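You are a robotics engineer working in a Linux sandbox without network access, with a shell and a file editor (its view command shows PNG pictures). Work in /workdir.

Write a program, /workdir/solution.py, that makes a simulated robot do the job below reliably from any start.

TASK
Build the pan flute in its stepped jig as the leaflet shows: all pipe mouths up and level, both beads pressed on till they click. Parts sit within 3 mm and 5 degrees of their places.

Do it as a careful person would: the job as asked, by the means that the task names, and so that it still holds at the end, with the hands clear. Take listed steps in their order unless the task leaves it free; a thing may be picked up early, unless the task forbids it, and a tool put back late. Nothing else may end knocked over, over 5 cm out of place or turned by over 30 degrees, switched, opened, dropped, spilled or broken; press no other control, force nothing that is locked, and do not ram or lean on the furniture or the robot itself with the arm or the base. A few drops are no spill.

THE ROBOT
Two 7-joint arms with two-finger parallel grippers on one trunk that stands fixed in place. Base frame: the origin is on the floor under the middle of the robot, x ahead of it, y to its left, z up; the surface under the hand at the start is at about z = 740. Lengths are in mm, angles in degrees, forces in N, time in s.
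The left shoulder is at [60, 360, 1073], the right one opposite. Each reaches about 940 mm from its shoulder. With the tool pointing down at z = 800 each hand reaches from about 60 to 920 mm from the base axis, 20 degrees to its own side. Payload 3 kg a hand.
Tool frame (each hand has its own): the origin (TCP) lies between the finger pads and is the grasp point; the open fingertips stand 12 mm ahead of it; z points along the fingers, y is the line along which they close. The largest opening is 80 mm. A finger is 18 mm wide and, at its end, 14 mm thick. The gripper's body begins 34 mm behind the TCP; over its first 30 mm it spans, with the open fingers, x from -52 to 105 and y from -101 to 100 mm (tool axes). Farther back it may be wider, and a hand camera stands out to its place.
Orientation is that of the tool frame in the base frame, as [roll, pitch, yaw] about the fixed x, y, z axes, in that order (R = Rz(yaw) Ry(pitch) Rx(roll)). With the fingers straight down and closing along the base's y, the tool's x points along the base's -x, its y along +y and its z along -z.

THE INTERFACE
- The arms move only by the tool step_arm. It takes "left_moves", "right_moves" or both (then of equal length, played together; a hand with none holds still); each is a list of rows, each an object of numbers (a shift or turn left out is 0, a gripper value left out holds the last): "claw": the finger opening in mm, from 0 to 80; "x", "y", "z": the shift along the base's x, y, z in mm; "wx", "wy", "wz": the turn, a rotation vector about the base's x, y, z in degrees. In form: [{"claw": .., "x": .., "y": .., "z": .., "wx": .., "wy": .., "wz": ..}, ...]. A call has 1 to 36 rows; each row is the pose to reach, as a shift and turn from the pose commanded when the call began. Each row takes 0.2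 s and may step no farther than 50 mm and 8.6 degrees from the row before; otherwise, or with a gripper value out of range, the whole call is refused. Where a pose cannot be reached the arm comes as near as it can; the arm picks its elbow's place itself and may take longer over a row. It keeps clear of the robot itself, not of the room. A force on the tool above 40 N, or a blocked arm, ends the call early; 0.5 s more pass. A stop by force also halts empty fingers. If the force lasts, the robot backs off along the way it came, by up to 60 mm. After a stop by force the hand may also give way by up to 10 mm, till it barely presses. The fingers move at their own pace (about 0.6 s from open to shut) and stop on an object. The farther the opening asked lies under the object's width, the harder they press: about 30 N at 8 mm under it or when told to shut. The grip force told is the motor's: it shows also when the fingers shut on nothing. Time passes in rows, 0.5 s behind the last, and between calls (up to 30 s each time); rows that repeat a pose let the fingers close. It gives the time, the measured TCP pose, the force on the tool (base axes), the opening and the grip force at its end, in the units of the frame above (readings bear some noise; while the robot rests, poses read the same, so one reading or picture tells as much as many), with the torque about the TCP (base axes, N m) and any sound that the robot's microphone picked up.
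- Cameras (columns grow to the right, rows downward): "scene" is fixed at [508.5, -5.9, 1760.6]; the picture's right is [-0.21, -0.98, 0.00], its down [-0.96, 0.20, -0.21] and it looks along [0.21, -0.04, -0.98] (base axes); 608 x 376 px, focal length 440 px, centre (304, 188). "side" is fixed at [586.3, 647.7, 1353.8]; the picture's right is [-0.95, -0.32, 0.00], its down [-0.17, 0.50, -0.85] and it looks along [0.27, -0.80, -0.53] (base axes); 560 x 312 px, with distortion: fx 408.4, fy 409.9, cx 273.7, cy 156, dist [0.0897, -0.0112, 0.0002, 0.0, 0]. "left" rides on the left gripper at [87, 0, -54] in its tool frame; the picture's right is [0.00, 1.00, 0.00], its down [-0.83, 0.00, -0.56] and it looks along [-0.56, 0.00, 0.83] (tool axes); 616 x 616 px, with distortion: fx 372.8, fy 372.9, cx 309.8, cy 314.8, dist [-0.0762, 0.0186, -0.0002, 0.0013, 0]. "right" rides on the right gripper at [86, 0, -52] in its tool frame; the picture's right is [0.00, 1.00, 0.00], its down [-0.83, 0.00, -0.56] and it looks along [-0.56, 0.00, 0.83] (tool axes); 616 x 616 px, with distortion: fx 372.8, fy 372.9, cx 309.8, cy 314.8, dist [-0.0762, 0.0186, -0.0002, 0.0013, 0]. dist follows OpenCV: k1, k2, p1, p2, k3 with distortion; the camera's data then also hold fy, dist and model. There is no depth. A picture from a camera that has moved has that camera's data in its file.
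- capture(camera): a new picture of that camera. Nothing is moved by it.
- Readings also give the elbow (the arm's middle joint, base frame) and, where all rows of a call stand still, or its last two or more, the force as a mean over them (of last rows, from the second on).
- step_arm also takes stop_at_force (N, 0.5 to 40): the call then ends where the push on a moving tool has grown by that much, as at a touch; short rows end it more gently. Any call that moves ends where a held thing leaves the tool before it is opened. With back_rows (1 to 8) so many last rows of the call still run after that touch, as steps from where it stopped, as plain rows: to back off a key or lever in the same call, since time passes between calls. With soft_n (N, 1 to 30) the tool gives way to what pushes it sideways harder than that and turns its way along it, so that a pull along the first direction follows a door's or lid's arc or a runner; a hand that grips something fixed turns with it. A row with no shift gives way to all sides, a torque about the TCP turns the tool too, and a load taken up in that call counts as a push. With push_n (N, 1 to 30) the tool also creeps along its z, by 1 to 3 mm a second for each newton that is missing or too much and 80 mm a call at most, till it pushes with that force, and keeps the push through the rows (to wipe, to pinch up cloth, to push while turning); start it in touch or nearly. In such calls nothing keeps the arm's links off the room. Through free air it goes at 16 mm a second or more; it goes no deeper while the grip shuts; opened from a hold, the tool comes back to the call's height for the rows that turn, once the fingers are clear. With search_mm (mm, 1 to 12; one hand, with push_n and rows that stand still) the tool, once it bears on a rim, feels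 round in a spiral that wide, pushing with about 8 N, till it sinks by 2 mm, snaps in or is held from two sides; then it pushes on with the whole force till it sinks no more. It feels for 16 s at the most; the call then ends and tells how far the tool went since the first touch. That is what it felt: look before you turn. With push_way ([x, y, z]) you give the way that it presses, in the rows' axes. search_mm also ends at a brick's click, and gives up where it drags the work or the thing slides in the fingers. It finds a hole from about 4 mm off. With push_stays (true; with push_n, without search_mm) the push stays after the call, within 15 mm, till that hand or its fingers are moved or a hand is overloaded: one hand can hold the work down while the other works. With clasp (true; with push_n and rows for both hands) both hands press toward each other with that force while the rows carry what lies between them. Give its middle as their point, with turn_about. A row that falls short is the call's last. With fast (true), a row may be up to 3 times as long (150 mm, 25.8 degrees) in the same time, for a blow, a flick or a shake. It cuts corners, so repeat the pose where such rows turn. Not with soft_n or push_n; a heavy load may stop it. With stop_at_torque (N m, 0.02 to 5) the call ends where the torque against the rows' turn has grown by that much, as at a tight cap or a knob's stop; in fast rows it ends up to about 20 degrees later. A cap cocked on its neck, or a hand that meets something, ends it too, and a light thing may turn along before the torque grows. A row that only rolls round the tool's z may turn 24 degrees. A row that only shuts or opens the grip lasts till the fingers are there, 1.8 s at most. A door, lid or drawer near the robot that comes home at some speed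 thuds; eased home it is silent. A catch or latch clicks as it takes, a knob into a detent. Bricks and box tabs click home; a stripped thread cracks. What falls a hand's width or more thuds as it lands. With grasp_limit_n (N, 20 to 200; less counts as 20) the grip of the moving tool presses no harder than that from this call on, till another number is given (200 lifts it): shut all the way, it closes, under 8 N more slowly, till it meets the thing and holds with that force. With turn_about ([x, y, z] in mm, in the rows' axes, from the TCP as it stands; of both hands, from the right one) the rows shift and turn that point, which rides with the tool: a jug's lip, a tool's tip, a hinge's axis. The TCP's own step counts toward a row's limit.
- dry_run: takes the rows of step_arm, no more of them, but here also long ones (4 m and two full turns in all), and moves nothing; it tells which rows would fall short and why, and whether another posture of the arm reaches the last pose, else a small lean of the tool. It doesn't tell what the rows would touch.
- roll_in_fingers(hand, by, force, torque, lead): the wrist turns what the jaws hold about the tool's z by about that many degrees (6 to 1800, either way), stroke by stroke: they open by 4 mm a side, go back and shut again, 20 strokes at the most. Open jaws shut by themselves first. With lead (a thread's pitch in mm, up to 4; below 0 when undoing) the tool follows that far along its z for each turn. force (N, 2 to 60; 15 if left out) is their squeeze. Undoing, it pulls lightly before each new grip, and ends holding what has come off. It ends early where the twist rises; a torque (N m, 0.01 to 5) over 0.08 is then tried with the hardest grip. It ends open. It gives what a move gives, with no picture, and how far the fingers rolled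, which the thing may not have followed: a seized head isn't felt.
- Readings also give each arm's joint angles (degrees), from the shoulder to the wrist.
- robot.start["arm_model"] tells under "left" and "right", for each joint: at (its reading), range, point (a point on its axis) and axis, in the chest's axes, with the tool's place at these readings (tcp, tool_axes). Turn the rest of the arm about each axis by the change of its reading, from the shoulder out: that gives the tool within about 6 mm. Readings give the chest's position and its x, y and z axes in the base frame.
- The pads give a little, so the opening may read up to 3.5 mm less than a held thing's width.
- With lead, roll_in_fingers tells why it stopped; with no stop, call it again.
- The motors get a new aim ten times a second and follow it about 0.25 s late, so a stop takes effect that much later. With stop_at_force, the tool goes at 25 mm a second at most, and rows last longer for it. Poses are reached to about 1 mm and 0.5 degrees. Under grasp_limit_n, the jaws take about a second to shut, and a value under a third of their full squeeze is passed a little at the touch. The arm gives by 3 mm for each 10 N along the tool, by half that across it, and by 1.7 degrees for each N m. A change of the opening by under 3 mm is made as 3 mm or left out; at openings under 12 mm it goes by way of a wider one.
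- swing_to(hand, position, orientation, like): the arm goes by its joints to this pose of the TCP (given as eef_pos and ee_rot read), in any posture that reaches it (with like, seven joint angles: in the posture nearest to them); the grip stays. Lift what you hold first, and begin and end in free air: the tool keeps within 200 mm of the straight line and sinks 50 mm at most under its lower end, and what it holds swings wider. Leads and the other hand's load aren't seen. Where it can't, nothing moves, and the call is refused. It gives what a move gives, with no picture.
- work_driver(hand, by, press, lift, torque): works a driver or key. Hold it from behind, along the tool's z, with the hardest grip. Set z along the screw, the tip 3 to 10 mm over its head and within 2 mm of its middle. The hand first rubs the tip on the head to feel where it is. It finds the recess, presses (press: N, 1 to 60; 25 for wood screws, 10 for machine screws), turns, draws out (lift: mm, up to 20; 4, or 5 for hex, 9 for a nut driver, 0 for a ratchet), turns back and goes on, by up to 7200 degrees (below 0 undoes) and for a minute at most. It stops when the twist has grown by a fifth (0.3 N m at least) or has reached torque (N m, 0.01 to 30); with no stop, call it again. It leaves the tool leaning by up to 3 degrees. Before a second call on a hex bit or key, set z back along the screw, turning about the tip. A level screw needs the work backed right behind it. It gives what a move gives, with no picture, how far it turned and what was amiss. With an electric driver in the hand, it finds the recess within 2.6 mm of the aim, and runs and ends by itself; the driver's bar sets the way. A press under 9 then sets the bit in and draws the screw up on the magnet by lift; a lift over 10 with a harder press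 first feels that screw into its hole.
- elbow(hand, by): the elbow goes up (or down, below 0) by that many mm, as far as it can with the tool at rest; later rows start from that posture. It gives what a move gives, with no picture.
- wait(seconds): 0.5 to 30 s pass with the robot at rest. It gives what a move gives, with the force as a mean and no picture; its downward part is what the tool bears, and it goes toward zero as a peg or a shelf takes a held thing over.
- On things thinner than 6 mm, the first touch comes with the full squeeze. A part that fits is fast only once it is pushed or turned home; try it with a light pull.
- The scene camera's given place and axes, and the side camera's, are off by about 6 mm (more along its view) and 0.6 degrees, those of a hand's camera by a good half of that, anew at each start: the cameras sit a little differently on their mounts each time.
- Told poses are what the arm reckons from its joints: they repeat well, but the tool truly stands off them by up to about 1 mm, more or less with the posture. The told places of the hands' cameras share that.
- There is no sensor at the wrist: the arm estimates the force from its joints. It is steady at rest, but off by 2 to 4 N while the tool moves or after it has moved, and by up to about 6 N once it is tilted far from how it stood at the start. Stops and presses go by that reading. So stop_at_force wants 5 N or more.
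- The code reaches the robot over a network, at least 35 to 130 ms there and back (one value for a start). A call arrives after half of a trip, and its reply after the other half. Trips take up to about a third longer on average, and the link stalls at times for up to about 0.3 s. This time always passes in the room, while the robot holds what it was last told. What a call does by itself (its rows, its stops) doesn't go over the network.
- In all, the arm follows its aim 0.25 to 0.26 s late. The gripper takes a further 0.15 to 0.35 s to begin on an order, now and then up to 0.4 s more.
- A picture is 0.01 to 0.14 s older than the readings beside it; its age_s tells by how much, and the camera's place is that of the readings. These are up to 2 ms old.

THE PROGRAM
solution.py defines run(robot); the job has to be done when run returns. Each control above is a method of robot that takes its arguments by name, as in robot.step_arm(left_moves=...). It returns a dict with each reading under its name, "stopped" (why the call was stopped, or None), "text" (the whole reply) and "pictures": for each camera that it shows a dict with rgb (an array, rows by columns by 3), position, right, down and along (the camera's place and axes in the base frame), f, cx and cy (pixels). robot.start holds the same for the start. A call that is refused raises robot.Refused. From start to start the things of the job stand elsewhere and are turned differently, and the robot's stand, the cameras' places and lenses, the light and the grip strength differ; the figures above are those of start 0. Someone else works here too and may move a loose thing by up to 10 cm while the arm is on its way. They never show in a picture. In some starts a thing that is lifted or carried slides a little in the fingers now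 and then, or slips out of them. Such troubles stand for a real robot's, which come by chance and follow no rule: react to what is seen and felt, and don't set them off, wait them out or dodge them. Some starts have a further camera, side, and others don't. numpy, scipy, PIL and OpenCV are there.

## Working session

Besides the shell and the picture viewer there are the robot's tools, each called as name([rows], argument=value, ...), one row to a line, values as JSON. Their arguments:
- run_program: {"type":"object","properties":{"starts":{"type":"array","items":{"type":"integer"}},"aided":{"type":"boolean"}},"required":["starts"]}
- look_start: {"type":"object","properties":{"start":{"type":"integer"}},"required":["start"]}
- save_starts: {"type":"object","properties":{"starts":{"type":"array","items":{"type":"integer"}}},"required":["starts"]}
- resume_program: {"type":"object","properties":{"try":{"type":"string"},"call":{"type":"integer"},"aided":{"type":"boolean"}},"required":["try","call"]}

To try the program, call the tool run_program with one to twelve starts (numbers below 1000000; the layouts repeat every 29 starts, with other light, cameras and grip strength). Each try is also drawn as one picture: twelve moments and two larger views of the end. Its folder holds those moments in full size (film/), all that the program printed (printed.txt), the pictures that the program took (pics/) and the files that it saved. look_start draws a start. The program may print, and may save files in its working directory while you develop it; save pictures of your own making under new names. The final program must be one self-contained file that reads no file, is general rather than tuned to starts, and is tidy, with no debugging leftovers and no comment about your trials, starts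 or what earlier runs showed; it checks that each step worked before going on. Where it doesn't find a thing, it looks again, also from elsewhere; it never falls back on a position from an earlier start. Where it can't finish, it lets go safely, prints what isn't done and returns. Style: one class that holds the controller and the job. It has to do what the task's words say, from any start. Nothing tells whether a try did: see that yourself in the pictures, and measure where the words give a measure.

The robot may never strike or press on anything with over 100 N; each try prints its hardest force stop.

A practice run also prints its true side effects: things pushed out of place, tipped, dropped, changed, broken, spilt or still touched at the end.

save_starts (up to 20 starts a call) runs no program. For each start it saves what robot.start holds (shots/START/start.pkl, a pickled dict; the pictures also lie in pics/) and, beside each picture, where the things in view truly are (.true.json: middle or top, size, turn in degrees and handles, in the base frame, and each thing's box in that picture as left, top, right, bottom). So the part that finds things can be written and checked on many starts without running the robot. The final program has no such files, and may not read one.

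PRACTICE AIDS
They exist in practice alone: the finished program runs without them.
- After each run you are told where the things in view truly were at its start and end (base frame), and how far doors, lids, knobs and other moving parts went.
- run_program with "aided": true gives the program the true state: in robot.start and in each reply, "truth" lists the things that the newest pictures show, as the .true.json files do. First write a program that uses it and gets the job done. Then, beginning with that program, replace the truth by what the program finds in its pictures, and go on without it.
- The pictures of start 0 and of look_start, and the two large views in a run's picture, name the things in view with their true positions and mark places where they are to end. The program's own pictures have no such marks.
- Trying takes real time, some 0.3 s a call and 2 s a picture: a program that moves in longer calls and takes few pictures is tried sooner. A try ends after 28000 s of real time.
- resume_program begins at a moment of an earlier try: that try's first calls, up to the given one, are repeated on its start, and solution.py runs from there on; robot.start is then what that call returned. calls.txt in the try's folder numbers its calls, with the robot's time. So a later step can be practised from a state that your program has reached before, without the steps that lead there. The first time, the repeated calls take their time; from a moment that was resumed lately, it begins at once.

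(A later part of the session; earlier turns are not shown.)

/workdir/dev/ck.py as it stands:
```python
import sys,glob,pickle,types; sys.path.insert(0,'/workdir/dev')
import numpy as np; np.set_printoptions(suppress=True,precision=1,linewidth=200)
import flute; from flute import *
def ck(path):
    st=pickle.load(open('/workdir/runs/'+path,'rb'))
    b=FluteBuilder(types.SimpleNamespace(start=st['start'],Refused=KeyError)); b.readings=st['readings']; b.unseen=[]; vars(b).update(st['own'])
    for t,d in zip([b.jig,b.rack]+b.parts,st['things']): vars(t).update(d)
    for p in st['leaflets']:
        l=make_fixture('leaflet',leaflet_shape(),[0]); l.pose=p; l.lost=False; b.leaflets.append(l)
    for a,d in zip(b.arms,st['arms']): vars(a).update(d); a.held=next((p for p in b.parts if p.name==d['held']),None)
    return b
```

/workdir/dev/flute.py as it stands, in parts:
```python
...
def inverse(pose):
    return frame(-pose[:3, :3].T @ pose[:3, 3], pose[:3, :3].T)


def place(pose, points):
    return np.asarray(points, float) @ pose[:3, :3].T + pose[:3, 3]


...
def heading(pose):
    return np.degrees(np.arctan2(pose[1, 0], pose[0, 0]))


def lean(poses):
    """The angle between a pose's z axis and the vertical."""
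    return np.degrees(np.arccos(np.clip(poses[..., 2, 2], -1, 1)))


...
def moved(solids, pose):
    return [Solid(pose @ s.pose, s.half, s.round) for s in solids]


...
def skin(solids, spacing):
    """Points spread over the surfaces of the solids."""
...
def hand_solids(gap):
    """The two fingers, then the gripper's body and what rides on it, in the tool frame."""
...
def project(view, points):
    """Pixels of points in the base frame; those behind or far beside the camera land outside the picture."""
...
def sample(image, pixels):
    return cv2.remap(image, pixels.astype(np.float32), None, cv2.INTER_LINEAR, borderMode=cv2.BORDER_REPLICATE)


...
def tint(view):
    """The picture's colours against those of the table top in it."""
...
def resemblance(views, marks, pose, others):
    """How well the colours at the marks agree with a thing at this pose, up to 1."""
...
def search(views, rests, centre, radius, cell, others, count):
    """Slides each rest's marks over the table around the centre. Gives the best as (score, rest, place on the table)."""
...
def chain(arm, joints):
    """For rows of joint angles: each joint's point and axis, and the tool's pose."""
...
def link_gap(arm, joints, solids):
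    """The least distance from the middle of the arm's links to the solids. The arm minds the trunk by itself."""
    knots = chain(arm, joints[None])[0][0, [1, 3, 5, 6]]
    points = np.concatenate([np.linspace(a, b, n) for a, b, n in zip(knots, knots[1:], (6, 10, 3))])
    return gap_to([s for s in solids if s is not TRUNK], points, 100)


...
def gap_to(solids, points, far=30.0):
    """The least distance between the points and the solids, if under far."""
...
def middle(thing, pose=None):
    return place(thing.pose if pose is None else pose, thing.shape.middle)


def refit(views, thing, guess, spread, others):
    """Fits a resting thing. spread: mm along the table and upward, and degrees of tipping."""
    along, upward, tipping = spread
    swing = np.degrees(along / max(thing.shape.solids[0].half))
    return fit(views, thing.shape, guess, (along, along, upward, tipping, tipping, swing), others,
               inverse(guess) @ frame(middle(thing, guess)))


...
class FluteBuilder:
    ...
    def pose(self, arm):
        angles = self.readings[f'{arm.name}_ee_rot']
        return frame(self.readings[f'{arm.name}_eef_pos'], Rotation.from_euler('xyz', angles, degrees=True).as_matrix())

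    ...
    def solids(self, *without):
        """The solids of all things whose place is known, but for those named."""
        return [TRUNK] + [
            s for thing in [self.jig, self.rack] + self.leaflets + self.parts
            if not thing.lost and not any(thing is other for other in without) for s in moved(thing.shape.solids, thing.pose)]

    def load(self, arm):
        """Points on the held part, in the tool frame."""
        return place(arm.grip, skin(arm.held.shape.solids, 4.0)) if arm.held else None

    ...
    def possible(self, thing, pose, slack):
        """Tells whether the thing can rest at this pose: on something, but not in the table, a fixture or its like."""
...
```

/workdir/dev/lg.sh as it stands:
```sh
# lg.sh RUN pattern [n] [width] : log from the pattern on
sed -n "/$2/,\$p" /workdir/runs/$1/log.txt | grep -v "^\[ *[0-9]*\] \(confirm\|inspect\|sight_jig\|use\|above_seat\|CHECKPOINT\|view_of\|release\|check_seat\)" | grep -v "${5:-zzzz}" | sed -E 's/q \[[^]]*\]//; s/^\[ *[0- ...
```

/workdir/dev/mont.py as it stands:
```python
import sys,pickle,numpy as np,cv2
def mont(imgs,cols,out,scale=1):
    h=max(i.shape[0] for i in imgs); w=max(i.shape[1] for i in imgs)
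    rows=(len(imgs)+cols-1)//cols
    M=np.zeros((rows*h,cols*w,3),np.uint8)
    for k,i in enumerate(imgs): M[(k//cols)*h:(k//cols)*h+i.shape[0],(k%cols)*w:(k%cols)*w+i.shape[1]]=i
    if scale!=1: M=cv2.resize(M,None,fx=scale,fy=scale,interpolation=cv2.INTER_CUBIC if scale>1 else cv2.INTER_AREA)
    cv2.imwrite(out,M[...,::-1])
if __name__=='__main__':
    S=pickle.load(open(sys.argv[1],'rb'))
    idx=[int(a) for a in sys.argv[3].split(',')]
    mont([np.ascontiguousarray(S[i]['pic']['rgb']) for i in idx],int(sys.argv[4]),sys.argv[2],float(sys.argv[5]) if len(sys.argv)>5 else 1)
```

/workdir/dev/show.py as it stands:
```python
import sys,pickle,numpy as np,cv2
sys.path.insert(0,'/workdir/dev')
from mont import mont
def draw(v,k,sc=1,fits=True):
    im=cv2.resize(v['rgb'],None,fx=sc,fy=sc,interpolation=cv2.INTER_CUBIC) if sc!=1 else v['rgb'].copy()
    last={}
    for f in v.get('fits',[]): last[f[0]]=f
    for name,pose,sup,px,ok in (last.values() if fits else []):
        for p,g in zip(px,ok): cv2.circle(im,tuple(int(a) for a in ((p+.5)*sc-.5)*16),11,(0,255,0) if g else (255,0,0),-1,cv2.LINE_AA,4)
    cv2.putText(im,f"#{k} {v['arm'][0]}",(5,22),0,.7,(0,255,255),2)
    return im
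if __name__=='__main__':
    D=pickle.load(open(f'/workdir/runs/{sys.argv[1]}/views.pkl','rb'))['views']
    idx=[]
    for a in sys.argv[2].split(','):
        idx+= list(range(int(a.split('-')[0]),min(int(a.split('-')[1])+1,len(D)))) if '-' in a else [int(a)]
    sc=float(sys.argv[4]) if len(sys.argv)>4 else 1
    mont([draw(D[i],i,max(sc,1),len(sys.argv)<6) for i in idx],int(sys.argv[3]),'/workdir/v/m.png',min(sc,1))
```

View /workdir/v/m.png

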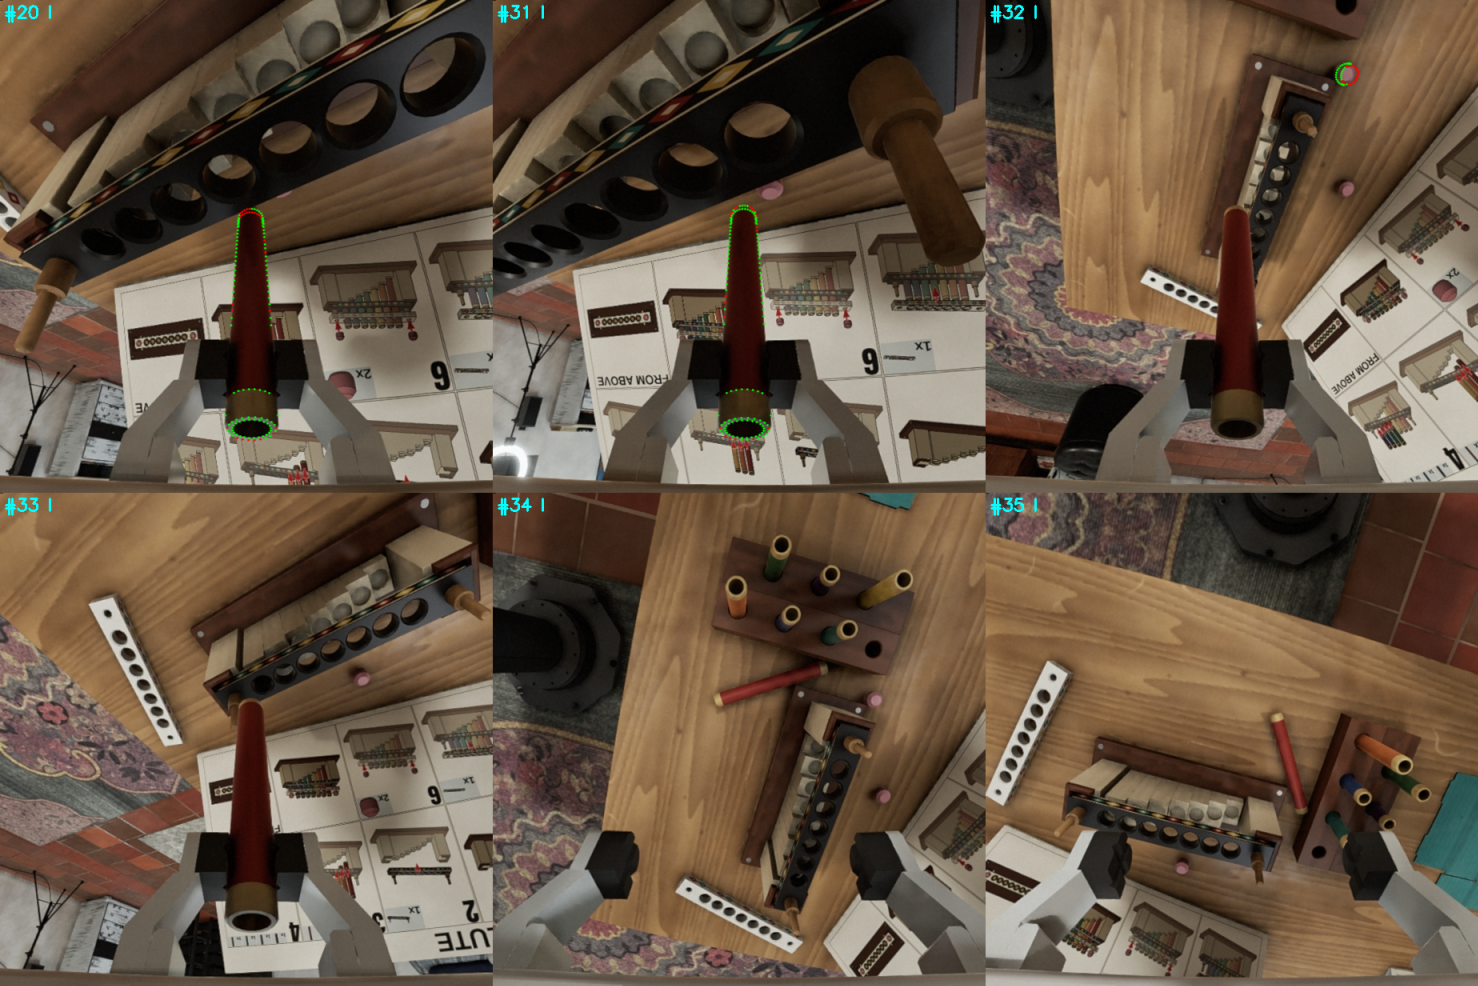

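```bash
cd /workdir; sed -n '100,104p' runs/020_start3/calls.txt | cut -c1-400; cat dev/lv.py | head -50; cat dev/t_spot.py | head -40; ls runs/020_start3/ck_*
```

```text
100 204.5 s step_arm
101 204.5 s capture
102 210.3 s step_arm
103 212.6 s step_arm
104 212.6 s capture
import sys,glob;sys.path.insert(0,'/workdir/dev')
from flute import *; from tl import *
import t_reach
def P(c,a,z=740): return shift(c[0],c[1],z)@turn('z',a)
def load(run,idx=None):
    D=pickle.load(open(f'/workdir/runs/{run}/views.pkl','rb')); V=[]
    for k,d in enumerate(D['views']):
        if idx is not None and k not in idx: continue
        A=d['pose'][:3,:3]
        v=make_view(dict(rgb=d['rgb'],position=d['pose'][:3,3],right=A[:,0],down=A[:,1],along=A[:,2],f=d['focal'][0],fy=d['focal'][1],cx=d['centre'][0],cy=d['centre'][1],dist=d['dist']))
        v.told=d['told']; v.pose=v.told@D['mount'][d['arm']]; v.d=d; v.id=k; v.tool=d['tool']
        v.solids=moved([Solid(s.pose,s.half+1,s.round) for s in hand_solids(d['gap'])[:7]],d['tool']); V.append(v)
    return D,V
def true(s):
    th,pipes,rack,jig,leaf=t_reach.layout(s%29)
    g=lambda n:[P(t['centre'],t['yaw']) for t in th if n in t['name']]
    T={'jig':jig,'rack':rack,'pegged bar':g('pegged')[0],'upper bar':g('upper')[0],'first bead':g('bead')[0],'second bead':g('bead')[1]}
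    for L,c in zip(PIPE_LENGTHS,PIPE_COLOURS): T[c+' pipe']=pipes[L]
    return T,leaf
def things():
    return [make_fixture('jig',jig_shape(),range(0,360,3)),make_fixture('rack',rack_shape(),range(0,180,3))]+make_parts()
from lv import *
import time
from show import draw; from mont import mont
ims=[]
for run in sorted(glob.glob('runs/008_*')):
    s=int(run.split('start')[1]); D,V=load(run[5:]); T,leaf=true(s); off=D['jig']@inverse(T['jig']); TH=things(); TH[0].pose=D['jig']; out=[]; t0=time.time()
    LF=leaflet_shape(); c=search(V,LF.marks,D['jig'][:3,3],750,range(0,360,4),8.0,moved(TH[0].shape.solids,D['jig']),count=4)
    for sc,g in c:
        r=fit(V,LF,g,(10,10,1,.5,.5,3),moved(TH[0].shape.solids,D['jig'])); print('   leaf',round(sc,2),g[:2,3].round(),heading(g).round(),r.pose[:2,3].round(),heading(r.pose).round(),round(r.support,2),r.count)
    out.append(f'leaf {time.time()-t0:.1f}s')
    for t in TH[1:]:
        t0=time.time(); oth=[x for u in TH if u is not t and u.pose is not None for x in moved(u.shape.solids,u.pose)]
        pipe='pipe' in t.name
        c=search(V,t.shape.marks,TH[1].pose[:3,3] if pipe else D['jig'][:3,3],100 if pipe else 420,t.yaws,2.0 if pipe else 4.0,oth,TABLE+t.base,3)
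        R=[(sc,fit(V,t.shape,g,(3,3,.3,.1,.1,2),oth)) for sc,g in c]
        t.pose=R[0][1].pose
        e=min(np.linalg.norm((off@T[n])[:2,3]-t.pose[:2,3]) for n in T if n.split()[-1]=='bead'==t.name.split()[-1] or n==t.name)
        out.append(f"{t.name[:3]} {e:.1f} "+'|'.join(f'{sc*100:.0f},{r.support*100:.0f}' for sc,r in R[:2])+f' {time.time()-t0:.1f}s')
    print(s,'; '.join(out),flush=True)
runs/020_start3/ck_013.pkl
runs/020_start3/ck_021.pkl
runs/020_start3/ck_031.pkl
runs/020_start3/ck_102.pkl
runs/020_start3/ck_120.pkl
runs/020_start3/ck_138.pkl
runs/020_start3/ck_156.pkl
runs/020_start3/ck_174.pkl
```

```bash
cd /workdir; cat > dev/t1.py <<'E'
from ck import *; from lv import load
b=ck('020_start3/ck_102.pkl'); D,V=load('020_start3',[34,35]); thing=b.parts[1]
others=b.solids(thing); cell=3.
for score,rest,ground in search(V,thing.rests,np.array([677.5,9.4,740]),240,cell,others,8):
    for alike in [np.eye(4)]+thing.alike:
        g=ground@rest.pose@alike
        f=refit(V,thing,g,(cell,2.5,3),others)
        print(round(score,2),middle(thing,g),round(lean(g)),b.possible(thing,g,8+cell),round(f.support,2),f.count,round(resemblance(V,rest.marks,f.pose@inverse(rest.pose@alike),others),2),b.possible(thing,f.pose,4+cell/2),middle(thing,f.pose))
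for v in V:
    px=project(v,np.array([[691,83,748.],[691+16,83-25,752],[691+40,83+25,740]])); print(px, np.round(sample(tint(v),px[None])[0],2).tolist(), sample(v.rgb,px[None])[0])
E
python dev/t1.py
```

```text
0.41 [635.5 144.4 807.5] 0 False 0.93 219 0.53 False [635.  147.6 797.9]
0.41 [635.5 144.4 807.5] 180 False 0.9 168 0.3 False [635.  147.6 805.5]
0.38 [695.5  84.4 757.3] 82 True 0.61 299 0.28 True [697.3  87.  748.8]
0.38 [695.5  84.4 757.3] 98 True 0.6 253 0.29 True [691.   82.9 753.8]
0.36 [680.5  90.4 812.5] 0 True 0.15 262 0.18 True [685.6  84.9 811.2]
0.36 [680.5  90.4 812.5] 180 True 0.18 237 0.25 True [682.3  88.3 812.3]
0.36 [635.5 144.4 812.5] 0 False 0.61 230 0.32 False [634.9 147.7 810.7]
0.36 [635.5 144.4 812.5] 180 False 0.76 171 0.29 False [635.  147.5 810.2]
0.36 [749.5 183.4 807.5] 0 True 0.77 112 0.4 False [749.3 182.1 801.6]
0.36 [749.5 183.4 807.5] 180 True 0.68 83 0.18 False [753.5 186.  806.4]
0.36 [746.5 180.4 812.5] 0 True 0.68 114 0.41 True [746.4 179.1 805.8]
0.36 [746.5 180.4 812.5] 180 True 0.62 87 0.18 True [751.2 183.8 811.6]
0.35 [740.5 174.4 827.5] 0 True 0.46 121 0.35 True [740.7 174.1 824.7]
0.35 [740.5 174.4 827.5] 180 True 0.36 93 0.15 True [743.3 176.3 828.2]
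0.35 [698.5  72.4 807.5] 0 True 0.23 335 0.25 True [695.3  78.1 807.5]
0.35 [698.5  72.4 807.5] 180 True 0.27 241 0.24 True [695.5  78.3 807.9]
[[346.4 238.2]
 [355.7 268.8]
 [393.3 223.2]] [[-0.4300000071525574, 0.6100000143051147, 0.2199999988079071], [-0.23000000417232513, 0.029999999329447746, -0.029999999329447746], [-0.800000011920929, 0.6399999856948853, 0.20000000298023224]] [[112.1  42.   35. ]
 [ 99.5  72.2  46.5]
 [ 77.4  26.7  21.1]]
[[379.6 340. ]
 [351.5 349.7]
 [389.1 378.2]] [[-0.25, 0.5699999928474426, 0.25999999046325684], [-0.15000000596046448, 0.029999999329447746, -0.009999999776482582], [-0.3199999928474426, 0.5, 0.27000001072883606]] [[141.5  57.9  51. ]
 [116.8  85.2  55.8]
 [124.6  54.9  48.7]]
```

```bash
cd /workdir; grep -n "plan_raking\|free_bead\|move_aside" runs/020_start12/log.txt | cut -c1-120 | head -12; ls runs/020_start12/ck* | head -5; sh dev/lg.sh 020_start19 "pick first bead" 45 175 "look\|^park\|lean\|TRUE\|^travel"
```

```text
100:[   47] CHECKPOINT 13 free_bead first bead
101:[   47] free_bead first bead
102:[   47] CHECKPOINT 13 free_bead second bead
103:[   47] free_bead second bead
240:[  143] plan_raking left second bead
241:[  159] plan_raking -> [[869.2  95.4 748.1],[843.3 110.4 748.1],[813.3 110.5 748.1],[783.3 110.6 748.1],[753.3 110.6
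244:[  159] plan_raking left second bead
245:[  175] plan_raking -> [[869.2  95.4 748.1],[843.3 110.4 748.1],[813.3 110.5 748.1],[783.3 110.6 748.1],[753.3 110.6
248:[  175] plan_raking left second bead
249:[  191] plan_raking -> [[869.2  95.4 748.1],[843.3 110.4 748.1],[813.3 110.5 748.1],[783.3 110.6 748.1],[753.3 110.6
252:[  191] plan_raking left second bead
253:[  207] plan_raking -> [[869.2  95.4 748.1],[843.3 110.4 748.1],[813.3 110.5 748.1],[783.3 110.6 748.1],[753.3 110.6
runs/020_start12/ck_013.pkl
runs/020_start12/ck_021.pkl
runs/020_start12/ck_031.pkl
runs/020_start12/ck_050.pkl
runs/020_start12/ck_060.pkl
pick first bead 
park left
travel right [ 830.4 -250.8 809.8] 28
 play r n=17 claw=28 t=447.1 at [ 830.5 -250.7 810.1] err [ 0.1 0.1 0.3 -0.1 -0.1 0.4] F [-1.3, 0.8, -2.0] gap 27.7 0.1 
 fit first bead [81] sup 0.73 n 75 at [ 830.9 -246.3 739.9] 0.0 d [-0.33 -0.42 -0.05 0.05 -0.05 -0. ] 0.0s
 play r n=1 t=448.2 at [ 830.3 -251.8 800.4] err [ 0.3 -0.6 0.6 -0.2 -0.1 -0.2] F [-0.7, -1.0, -1.7] gap 27.7 0.1 
 play r n=10 {'saf': 8} t=450.8 at [ 830.2 -250.7 755. ] err [ 0.2 0.5 0.3 -0.2 -0. -0.1] F [-0.9, -1.1, -0.2] gap 27.7 0.0 
 fit first bead [82] sup 0.74 n 70 at [ 830.9 -246.1 739.5] 0.0 d [-0.02 0.16 -0.32 0.03 -0.02 0.01] 0.0s
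 play r n=3 claw=0 t=452.6 at [ 830.2 -251. 755. ] err [ 0.2 0.2 0.3 -0.2 -0. -0.2] F [-0.8, -1.1, -0.4] gap 18.2 23.8 
 play r n=5 t=454.2 at [ 829.9 -251.7 809.5] err [-0.1 -0.5 -0.5 -0.2 -0. -0.2] F [-1.0, -0.7, -1.1] gap 18.2 24.3 
 fit first bead [83] sup 0.78 n 43 at [ 830.4 -246.7 794.1] 0.0 d [-0.08 0.4 -0.07 0.03 -0.23 -0.03] 0.0s
 fit first bead [83] sup 0.75 n 43 at [ 830.4 -246.7 794.2] 0.1 d [ 0.1 0.41 -0.16 0.06 -0.71 -0.09] 0.0s
seat right
travel right [ 792.7 -177.9 919.4]
 play r n=13 t=457.8 at [ 792.8 -177.5 920. ] err [ 0.1 0.4 0.6 -0.3 0.3 0.1] F [0.2, -0.3, -2.0] gap 18.2 24.2 
 fit first bead [84] sup 0.77 n 43 at [ 795.7 -173.4 904.4] -30.2 d [-0.32 0.41 0.07 -0.01 0.09 -0.03] 0.0s
 fit first bead [84] sup 0.77 n 43 at [ 795.9 -173.3 904.3] -30.1 d [-0.57 0.4 0.21 -0.01 0.12 -0.08] 0.0s
 fit whole [84] sup 0.80 n 983 at [765.2 -83.8 739.7] -90.2 d [-0.21 0.8 0.08 0.16 0.18 0.06] 0.2s
 play r n=4 t=459.6 at [ 761. -177.9 917.3] err [-0.3 0.1 0.1 0. -0. 0.1] F [-0.6, 1.0, -1.1] gap 18.2 23.6 
 fit first bead [85] sup 0.78 n 43 at [ 764. -173.7 901.8] -30.2 d [-0.29 0.43 0.06 -0.04 0.14 -0.02] 0.0s
 fit first bead [85] sup 0.78 n 43 at [ 764.2 -173.5 901.7] -30.1 d [-0.51 0.42 0.17 -0.05 0.26 -0.07] 0.0s
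 fit whole [85] sup 0.78 n 912 at [765.2 -84.1 739.7] -90.2 d [ 0.33 -0.12 0.01 0.08 0.01 0.03] 0.2s
 play r n=1 t=460.8 at [ 761.2 -177.9 910.7] err [ 0.1 0.4 0.5 -0. 0.1 0. ] F [-0.8, 0.5, -1.1] gap 18.2 23.9 
 play r n=6 {'saf': 16} t=462.6 at [ 762.2 -177.9 892. ] err [ 1.1 0.4 4.8 0.1 -0.1 0. ] F [-3.1, -1.1, 7.4] gap 18.2 23.8 
 fit first bead [86] sup 0.74 n 43 at [ 765.3 -173.7 876.7] -30.2 d [-0.19 0.42 -0.05 -0.02 -0.03 -0.03] 0.0s
 fit first bead [86] sup 0.74 n 43 at [ 765.4 -173.5 876.6] -30.1 d [-0.41 0.43 0.06 -0.07 -0.05 -0.07] 0.0s
press_home right first bead 0
 play r n=4 {'push_n': 18, 'push_way': [0, 0, -1]} t=464.2 at [ 762.3 -177.8 888.9] err [ 0.1 0.1 -3.1 0. -0.1 0.1] F [-5.2, -2.2, 18.2] gap 17.8 23.9 
 play r n=4 {'push_n': 24, 'push_way': [0, 0, -1]} t=465.6 at [ 762.5 -178. 888.7] err [ 0.2 -0.2 -0.2 -0.1 -0.1 0.1] F [-7.8, -3.4, 25.2] gap 17.8 24.4 
 play r n=4 {'push_n': 30, 'push_way': [0, 0, -1]} t=467.0 at [ 762.6 -177.9 888.6] err [ 0.1 0.1 -0.1 -0. 0. -0.1] F [-9.7, -3.7, 30.1] gap 17.8 24.1 
 play r n=3 claw=28 t=469.6 at [ 762.8 -178.2 889.7] err [ 0.2 -0.3 1.1 0. -0. 0.1] F [-1.3, -2.6, -0.1] gap 27.5 0.1 
 play r n=5 t=471.2 at [ 760.8 -178. 925.6] err [ -1.8 -0.1 -19.1 -0. 0.4 0. ] F [-0.6, 0.1, 0.2] gap 27.5 0.0 
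 fit whole [87] sup 0.77 n 874 at [765. -84.1 739.8] -90.2 d [ 0.05 0.36 0.11 -0.37 0.02 0.04] 0.1s
 fit first bead [87] sup 0.69 n 73 at [ 765.7 -173.7 876.7] -90.2 d [ 0.75 0.36 0.91 0.2 -0.3 -0.02] 0.0s
press first bead
park left
travel right [ 765. -174.1 949.8] 0
 play r n=5 claw=0 t=473.2 at [ 765.8 -174.5 949.7] err [ 0.8 -0.4 -0.1 -0.1 -0.1 -0. ] F [-0.4, 0.3, 0.8] gap 0.0 19.2 
 play r n=1 t=474.0 at [ 765.8 -174.3 941.2] err [ 0.8 -0.2 1.4 -0.1 -0.3 -0. ] F [-2.0, -0.2, 1.5] gap 0.0 19.4 
 play r n=6 {'saf': 8} t=475.9 at [ 765.4 -174. 915.2] err [ 0.4 0.1 0.4 -0.1 -0.1 0. ] F [-2.0, -1.5, -0.1] gap 0.0 18.9 
 play r n=8 {'saf': 10} t=478.1 at [ 766.1 -173.8 907.1] err [ 1.1 0.3 11.9 -0.1 -0.5 -0. ] F [-0.5, -0.9, 0.6] gap 0.0 19.0 {'stopped in row 8 (right hand)': "the force on th
press_home right first bead 0
 play r n=4 {'push_n': 18, 'push_way': [0, 0, -1]} t=479.5 at [ 766.2 -174. 905.7] err [ 0.1 -0.2 -1.4 -0.1 0.2 0. ] F [-3.2, -1.9, 15.6] gap 0.0 18.3 {'heard': 'snap'}
 play r n=5 t=481.1 at [ 764.9 -173.9 949.9] err [ -1.3 0.1 -10.8 -0. 0.4 0.1] F [-1.5, -0.1, 0.0] gap 0.0 18.8 
 fit whole [88] sup 0.77 n 1057 at [765. -84. 739.7] -90.2 d [-0.17 -0.15 -0.12 0.14 -0.03 -0.01] 0.2s
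```

```bash
cd /workdir; sh dev/lg.sh 020_start22 "pick blue pipe" 22 175 "^park\|lean\|TRUE\|^travel";  sh dev/lg.sh 020_start22 "t=38[0-9]" 24 175 "^park\|lean\|^travel"
```

```text
pick blue pipe 
park right
travel left [747.5 64.5 864.1] 25
 play l n=19 claw=25 t=258.4 at [747.9 64.3 863.4] err [ 0.4 -0.2 -0.7 0.3 0.3 0.1] F [1.7, -1.4, 0.5] gap 25.0 0.1 
 look #53
 fit blue pipe [53] sup 0.88 n 90 at [747.8 65. 744.9] 0.0 d [ 0.34 0.52 -0.22 -0.03 0.04 0. ] 0.0s
 play l n=1 t=259.3 at [747.5 64.5 853.9] err [-0.3 -0.5 -0. 0. -0.1 0.1] F [-0.9, -1.4, 0.9] gap 25.0 0.0 
 play l n=10 {'saf': 8} t=261.9 at [748.4 64.1 809.1] err [ 0.6 -0.9 0.2 0. -0.1 0.1] F [0.1, -2.0, 0.4] gap 25.0 0.2 
 look #54
 fit blue pipe [54] sup 0.82 n 90 at [747.7 64.9 744.6] 0.0 d [-0.03 -0.18 -0.26 0.05 0.06 -0. ] 0.0s
 play l n=3 claw=0 t=263.8 at [748.4 64.2 808.9] err [ 0.6 -0.8 0. 0. -0.1 0.1] F [0.2, -1.9, 0.4] gap 15.8 29.9 
 play l n=5 t=265.3 at [747.4 64.9 863.7] err [-0.4 -0.1 -0.2 0. -0.1 0.1] F [0.5, -2.7, -0.8] gap 15.0 29.9 
 look #55
 fit blue pipe [55] sup 0.37 n 114 at [747.7 65.5 799.5] -0.0 d [-0.29 0.34 -0.14 -0.16 0.05 0. ] 0.0s
 fit blue pipe [55] sup 0.39 n 114 at [747.7 65.6 798.9] -0.0 d [-1.18 0.23 0.51 -0.31 0.94 0.01] 0.0s
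pick RAISED the blue pipe is not in the fingers as it was
fetch RAISED the blue pipe is not in the fingers as it was
TROUBLE the blue pipe is not in the fingers as it was
 play l n=5 t=267.1 at [747.8 64.8 919. ] err [-0. -0.2 0.3 0. -0.1 0.1] F [0.8, -1.7, -1.7] gap 15.0 29.9 
empty_hand left
free_places blue pipe [0. 0. 0.]
free_places -> [..] 2.5s
 play r n=19 claw=80 t=382.9 at [ 406.6 -106.7 1133.9] err [-0.3 0.1 -0.1 -0.2 -0.1 0.1] F [1.0, -1.4, -0.5] gap 80.0 0.1 
 TRUE pipe80:[523,-15,855]/1 bead17:[825,-86,749]/0 bead17:[614,-121,749]/0
 look #82
 fit jig [82] sup 0.72 n 250 at [566.2 -14.2 739.3] 179.7 d [-1.12 -0.16 -0.88 -0.12 -0.05 -0.11] 0.1s
travel right [ 502.2 47.1 1087.7] 80
 play r n=13 claw=80 t=386.4 at [ 502.6 47.5 1086.8] err [ 0.4 0.4 -0.9 -0.3 -0. 0.2] F [-0.9, -1.6, 1.2] gap 80.0 0.0 
 TRUE pipe80:[523,-15,855]/1 bead17:[825,-86,749]/0 bead17:[614,-121,749]/0
 look #83
 fit jig [83] sup 0.82 n 246 at [565.7 -15.1 740.7] 179.6 d [-0.57 0.59 0.53 -0.03 0.09 -0.16] 0.1s
calibrate -> [#79,#80,#81,#82,#83] 20.4s
travel right [ 612.9 -120.8 809.8] 28
 play r n=30 claw=28 t=393.3 at [ 612.5 -120.8 809.4] err [-0.4 -0. -0.4 -0. -0.3 -0.2] F [1.4, -0.8, 0.5] gap 27.5 0.0 
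 TRUE pipe80:[523,-15,855]/1 bead17:[825,-86,749]/0 bead17:[614,-121,749]/0
 look #84
 fit first bead [84] sup 0.79 n 78 at [ 614.7 -120.1 739.9] 0.1 d [1.76 0.63 0.1 0.03 0.02 0. ] 0.0s
 play r n=1 t=394.2 at [ 615. -119.8 799.7] err [ 0.3 0.3 -0.1 -0. -0.3 -0.2] F [1.6, -1.3, 1.8] gap 27.5 0.1 
 play r n=9 {'saf': 8} t=395.8 at [ 614.2 -118.9 786.5] err [-0.5 1.2 31.6 -0.8 -0.3 -0.3] F [0.5, -1.2, 3.0] gap 27.5 0.0 {'stopped in row 5 (right hand)': "the force on the 
pick RAISED the hand met something on its way down
fetch RAISED the hand met something on its way down
TROUBLE the hand met something on its way down
 play r n=5 t=397.4 at [ 614.4 -120.1 840.9] err [ 0.2 -1.2 -0.6 0.7 0.2 0.4] F [0.0, 0.0, 0.7] gap 27.5 0.1 
seek first bead
travel right [ 596.5 -110.7 1020. ] 80
 play r n=16 claw=80 t=401.4 at [ 597.1 -112. 1019.3] err [ 0.6 -1.3 -0.7 0. -0.7 0.2] F [1.5, -1.1, -0.3] gap 80.0 0.0 
```

```bash
cd /workdir; grep -h -B0 "stopped in row" runs/020_start22/log.txt runs/018_start104/log.txt | sed -E 's/.*play/play/' | cut -c1-330; grep -n "TROUBLE" runs/018_start104/log.txt; ls runs/020_start22/ck* | tail -12 | tr '\n' ' '; ls runs/018_start104/ck* | tail -5 | tr '\n' ' '; python dev/show.py 020_start22 55,84,89 3 1
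```

```text
play l n=18 claw=None {'stop_at_force': 6} t=286.4 at [529.8 163.9 824. ] err [ 0.4 -0.4 44.6 -0.   0.2  0.2] F [1.8, -2.2, 0.1] gap 15.0 29.6 q [ 12  20  10 135  -8  26 -42]  {'stopped in row 3 (left hand)': "the force on the tool changed by as much as was asked; the commanded pose now lies on the row's line, as far along as th
--
play r n=9 claw=None {'stop_at_force': 8} t=395.8 at [ 614.2 -118.9  786.5] err [-0.5  1.2 31.6 -0.8 -0.3 -0.3] F [0.5, -1.2, 3.0] gap 27.5 0.0 q [  1  38  23 113 -27  34 -28]  {'stopped in row 5 (right hand)': "the force on the tool changed by as much as was asked; the commanded pose now lies on the row's line, as far along as 
--
play r n=10 claw=None {'stop_at_force': 8} t=427.3 at [ 615.3 -120.1  796. ] err [ 0.7  0.3 40.4 -0.8  0.   0.3] F [2.2, -0.1, 0.6] gap 27.5 0.1 q [ -6  39  29 112 -32  37 -57]  {'stopped in row 4 (right hand)': "the force on the tool changed by as much as was asked; the commanded pose now lies on the row's line, as far along as
--
play r n=10 claw=None {'stop_at_force': 8} t=460.5 at [ 617.5 -124.5  793.8] err [-0.2  0.3 37.9 -0.7 -0.7  0.2] F [2.7, -1.1, 1.0] gap 27.5 0.3 q [-17  45  40 111 -34  39 -89]  {'stopped in row 4 (right hand)': "the force on the tool changed by as much as was asked; the commanded pose now lies on the row's line, as far along as
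--
play r n=10 claw=None {'stop_at_force': 8} t=500.1 at [ 618.2 -124.2  769.5] err [ 0.4  0.1 13.8 -0.3 -0.  -0.5] F [0.9, -1.0, 2.0] gap 27.5 0.0 q [  5  40  17 111  -6  32  72]  {'stopped in row 9 (right hand)': "the force on the tool changed by as much as was asked; the commanded pose now lies on the row's line, as far along as
--
play r n=10 claw=None {'stop_at_force': 8} t=532.5 at [ 609.1 -124.7  788.6] err [-0.1  0.3 33.  -0.1  0.4  0.3] F [1.6, 0.6, 0.2] gap 28.5 0.1 q [ -6  38  26 119 -32  22   4]  {'stopped in row 5 (right hand)': "the force on the tool changed by as much as was asked; the commanded pose now lies on the row's line, as far along as 
--
play r n=9 claw=None {'stop_at_force': 10} t=601.0 at [476.8 -14.8 907.3] err [ 1.2  0.  13.2 -0.1 -0.1  0.2] F [0.6, 1.2, 1.2] gap 0.0 22.2 q [ -1  17  40 128 -17  40   6]  {'stopped in row 7 (right hand)': "the force on the tool changed by as much as was asked; the commanded pose now lies on the row's line, as far along as the
--
play r n=9 claw=None {'stop_at_force': 8} t=614.3 at [826.8 -84.3 778.1] err [ 0.4  0.1 21.5 -0.8  0.2 -0.1] F [1.2, -0.3, -1.0] gap 28.0 0.1 q [ -3  73  34  59 -18  41 -52]  {'stopped in row 7 (right hand)': "the force on the tool changed by as much as was asked; the commanded pose now lies on the row's line, as far along as th
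--
play l n=9 claw=None {'stop_at_force': 8} t=322.7 at [808.8 134.1 796.7] err [ 0.4 -0.1 41.3  0.  -0.4 -0. ] F [-0.3, 0.4, -0.2] gap 27.5 0.1 q [  7  63  14  62  -7  52 -63]  {'stopped in row 3 (left hand)': "the force on the tool changed by as much as was asked; the commanded pose now lies on the row's line, as far along as the
759:[  535] TROUBLE the hand met something on its way down
runs/020_start22/ck_284.pkl runs/020_start22/ck_289.pkl runs/020_start22/ck_297.pkl runs/020_start22/ck_302.pkl runs/020_start22/ck_310.pkl runs/020_start22/ck_318.pkl runs/020_start22/ck_331.pkl runs/020_start22/ck_339.pkl runs/020_start22/ck_344.pkl runs/020_start22/ck_352.pkl runs/020_start22/ck_360.pkl runs/020_start22/ck_371.pkl runs/018_start104/ck_196.pkl runs/018_start104/ck_212.pkl runs/018_start104/ck_220.pkl runs/018_start104/ck_228.pkl runs/018_start104/ck_238.pkl 
```

View /workdir/v/m.png

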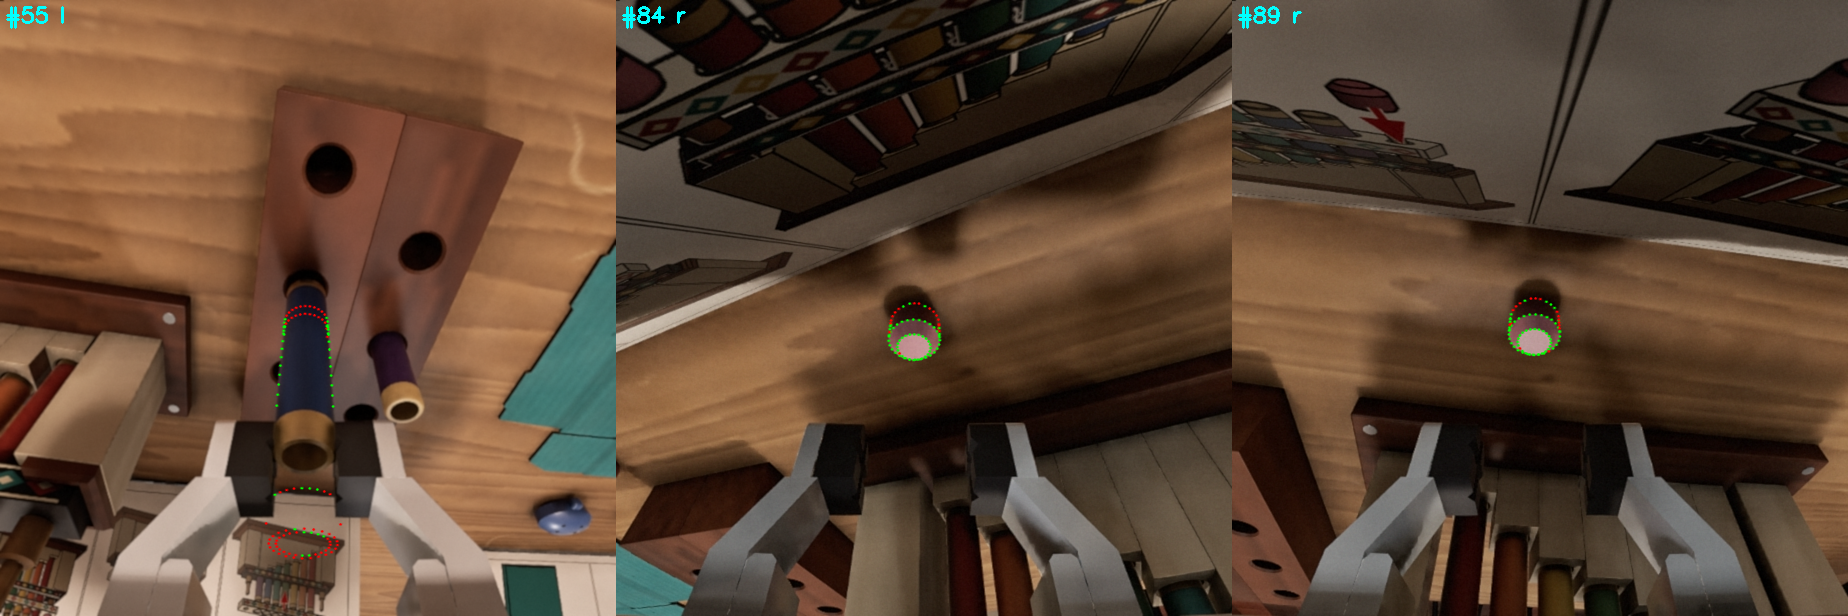

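```bash
cd /workdir; cat > dev/t1.py <<'E'
from ck import *; from lv import load
import re
def stops(run,ckf):
    b=ck(run+'/'+ckf); print('leaflets',[(l.pose[:3,3],round(heading(l.pose),1)) for l in b.leaflets])
    for l in open(f'/workdir/runs/{run}/log.txt'):
        if 'stopped in row' in l and "force': 8" in l:
            arm=b.arms[' play r' in l]; q=np.array(re.search(r'q \[([^]]*)\]',l)[1].split(),float); at=np.array(re.search(r'at \[([^]]*)\]',l)[1].split(),float)
            pts,_,T=chain(arm,q[None]); T=T[0]; T[:3,3]=at
            print(at,'x',np.round(T[:3,0],2).tolist(),'z',np.round(T[:3,2],2).tolist(),'wrist',pts[0,5],pts[0,6],'elbow',pts[0,3])
            for nm,S in (('leaf',[s for l in b.leaflets for s in moved(l.shape.solids,l.pose)]),('rest',b.solids(*b.leaflets,*b.parts[-2:]))):
                print('   ',nm,[round(gap_to(S,place(T,skin([s],6)),99)) for s in hand_solids(28)[6:]],'link',round(link_gap(arm,q,S)))
stops('020_start22','ck_284.pkl'); stops('018_start104','ck_212.pkl')
E
python dev/t1.py; grep -n "leaflet" runs/020_start22/log.txt | head
```

```text
leaflets []
[ 614.2 -118.9  786.5] x [-0.34, -0.94, 0.01] z [0.01, -0.01, -1.0] wrist [ 545.2 -168.6  998.2] [ 611.3 -110.6  891.1] elbow [ 313.8 -323.4 1275.2]
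    leaf [99, 99, 99, 99, 99, 99, 99] link 100
    rest [34, 27, 34, 99, 99, 24, 44] link 83
[ 615.3 -120.1  796. ] x [0.19, -0.98, 0.01] z [0.01, -0.01, -1.0] wrist [ 556.7 -183.4 1007.8] [ 620.9 -123.9  900.3] elbow [ 317.7 -346.9 1273.1]
    leaf [99, 99, 99, 99, 99, 99, 99] link 100
    rest [50, 45, 35, 99, 99, 47, 49] link 98
[ 617.5 -124.5  793.8] x [0.66, -0.75, -0.12] z [-0.06, 0.1, -0.99] wrist [ 564.8 -198.1  998.6] [ 623.3 -128.3  894.1] elbow [ 331.9 -387.7 1251.7]
    leaf [99, 99, 99, 99, 99, 99, 99] link 100
    rest [11, 16, 49, 99, 99, 31, 65] link 100
[ 618.2 -124.2  769.5] x [-0.66, 0.74, 0.13] z [-0.07, 0.12, -0.99] wrist [ 554.9 -178.6  979.3] [ 628.4 -130.9  871.9] elbow [ 320.4 -313.  1264.3]
    leaf [99, 99, 99, 99, 99, 99, 99] link 100
    rest [11, 7, 98, 14, 36, 15, 61] link 100
[ 609.1 -124.7  788.6] x [-0.77, -0.63, -0.14] z [0.1, 0.1, -0.99] wrist [ 527.5 -207.1  978.5] [ 601.2 -136.5  884.7] elbow [ 315.3 -350.5 1276.3]
    leaf [99, 99, 99, 99, 99, 99, 99] link 100
    rest [9, 5, 49, 99, 99, 12, 63] link 100
[826.8 -84.3 778.1] x [-0.32, -0.86, -0.39] z [0.15, 0.37, -0.92] wrist [ 718.3 -187.8  951.1] [ 816.4 -126.5  874.8] elbow [ 384.1 -330.8 1099.9]
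    leaf [99, 99, 99, 99, 99, 99, 99] link 100
    rest [32, 53, 56, 99, 90, 67, 99] link 100
leaflets []
[808.8 134.1 796.7] x [-0.17, 0.98, -0.14] z [0.04, -0.13, -0.99] wrist [ 719.4  185.4 1000.5] [807.4 145.6 901.2] elbow [ 373.1  301.2 1145.2]
    leaf [99, 99, 99, 99, 99, 99, 99] link 100
    rest [54, 80, 70, 99, 99, 99, 99] link 100
48:[   26] spot leaflet [#0,#1,#2,#3,#4] [564.2 -15.1 740. ] 750 8.0
50:[   27] spot leaflet [#0,#1,#2,#3,#4] [564.2 -15.1 740. ] 750 8.0
```

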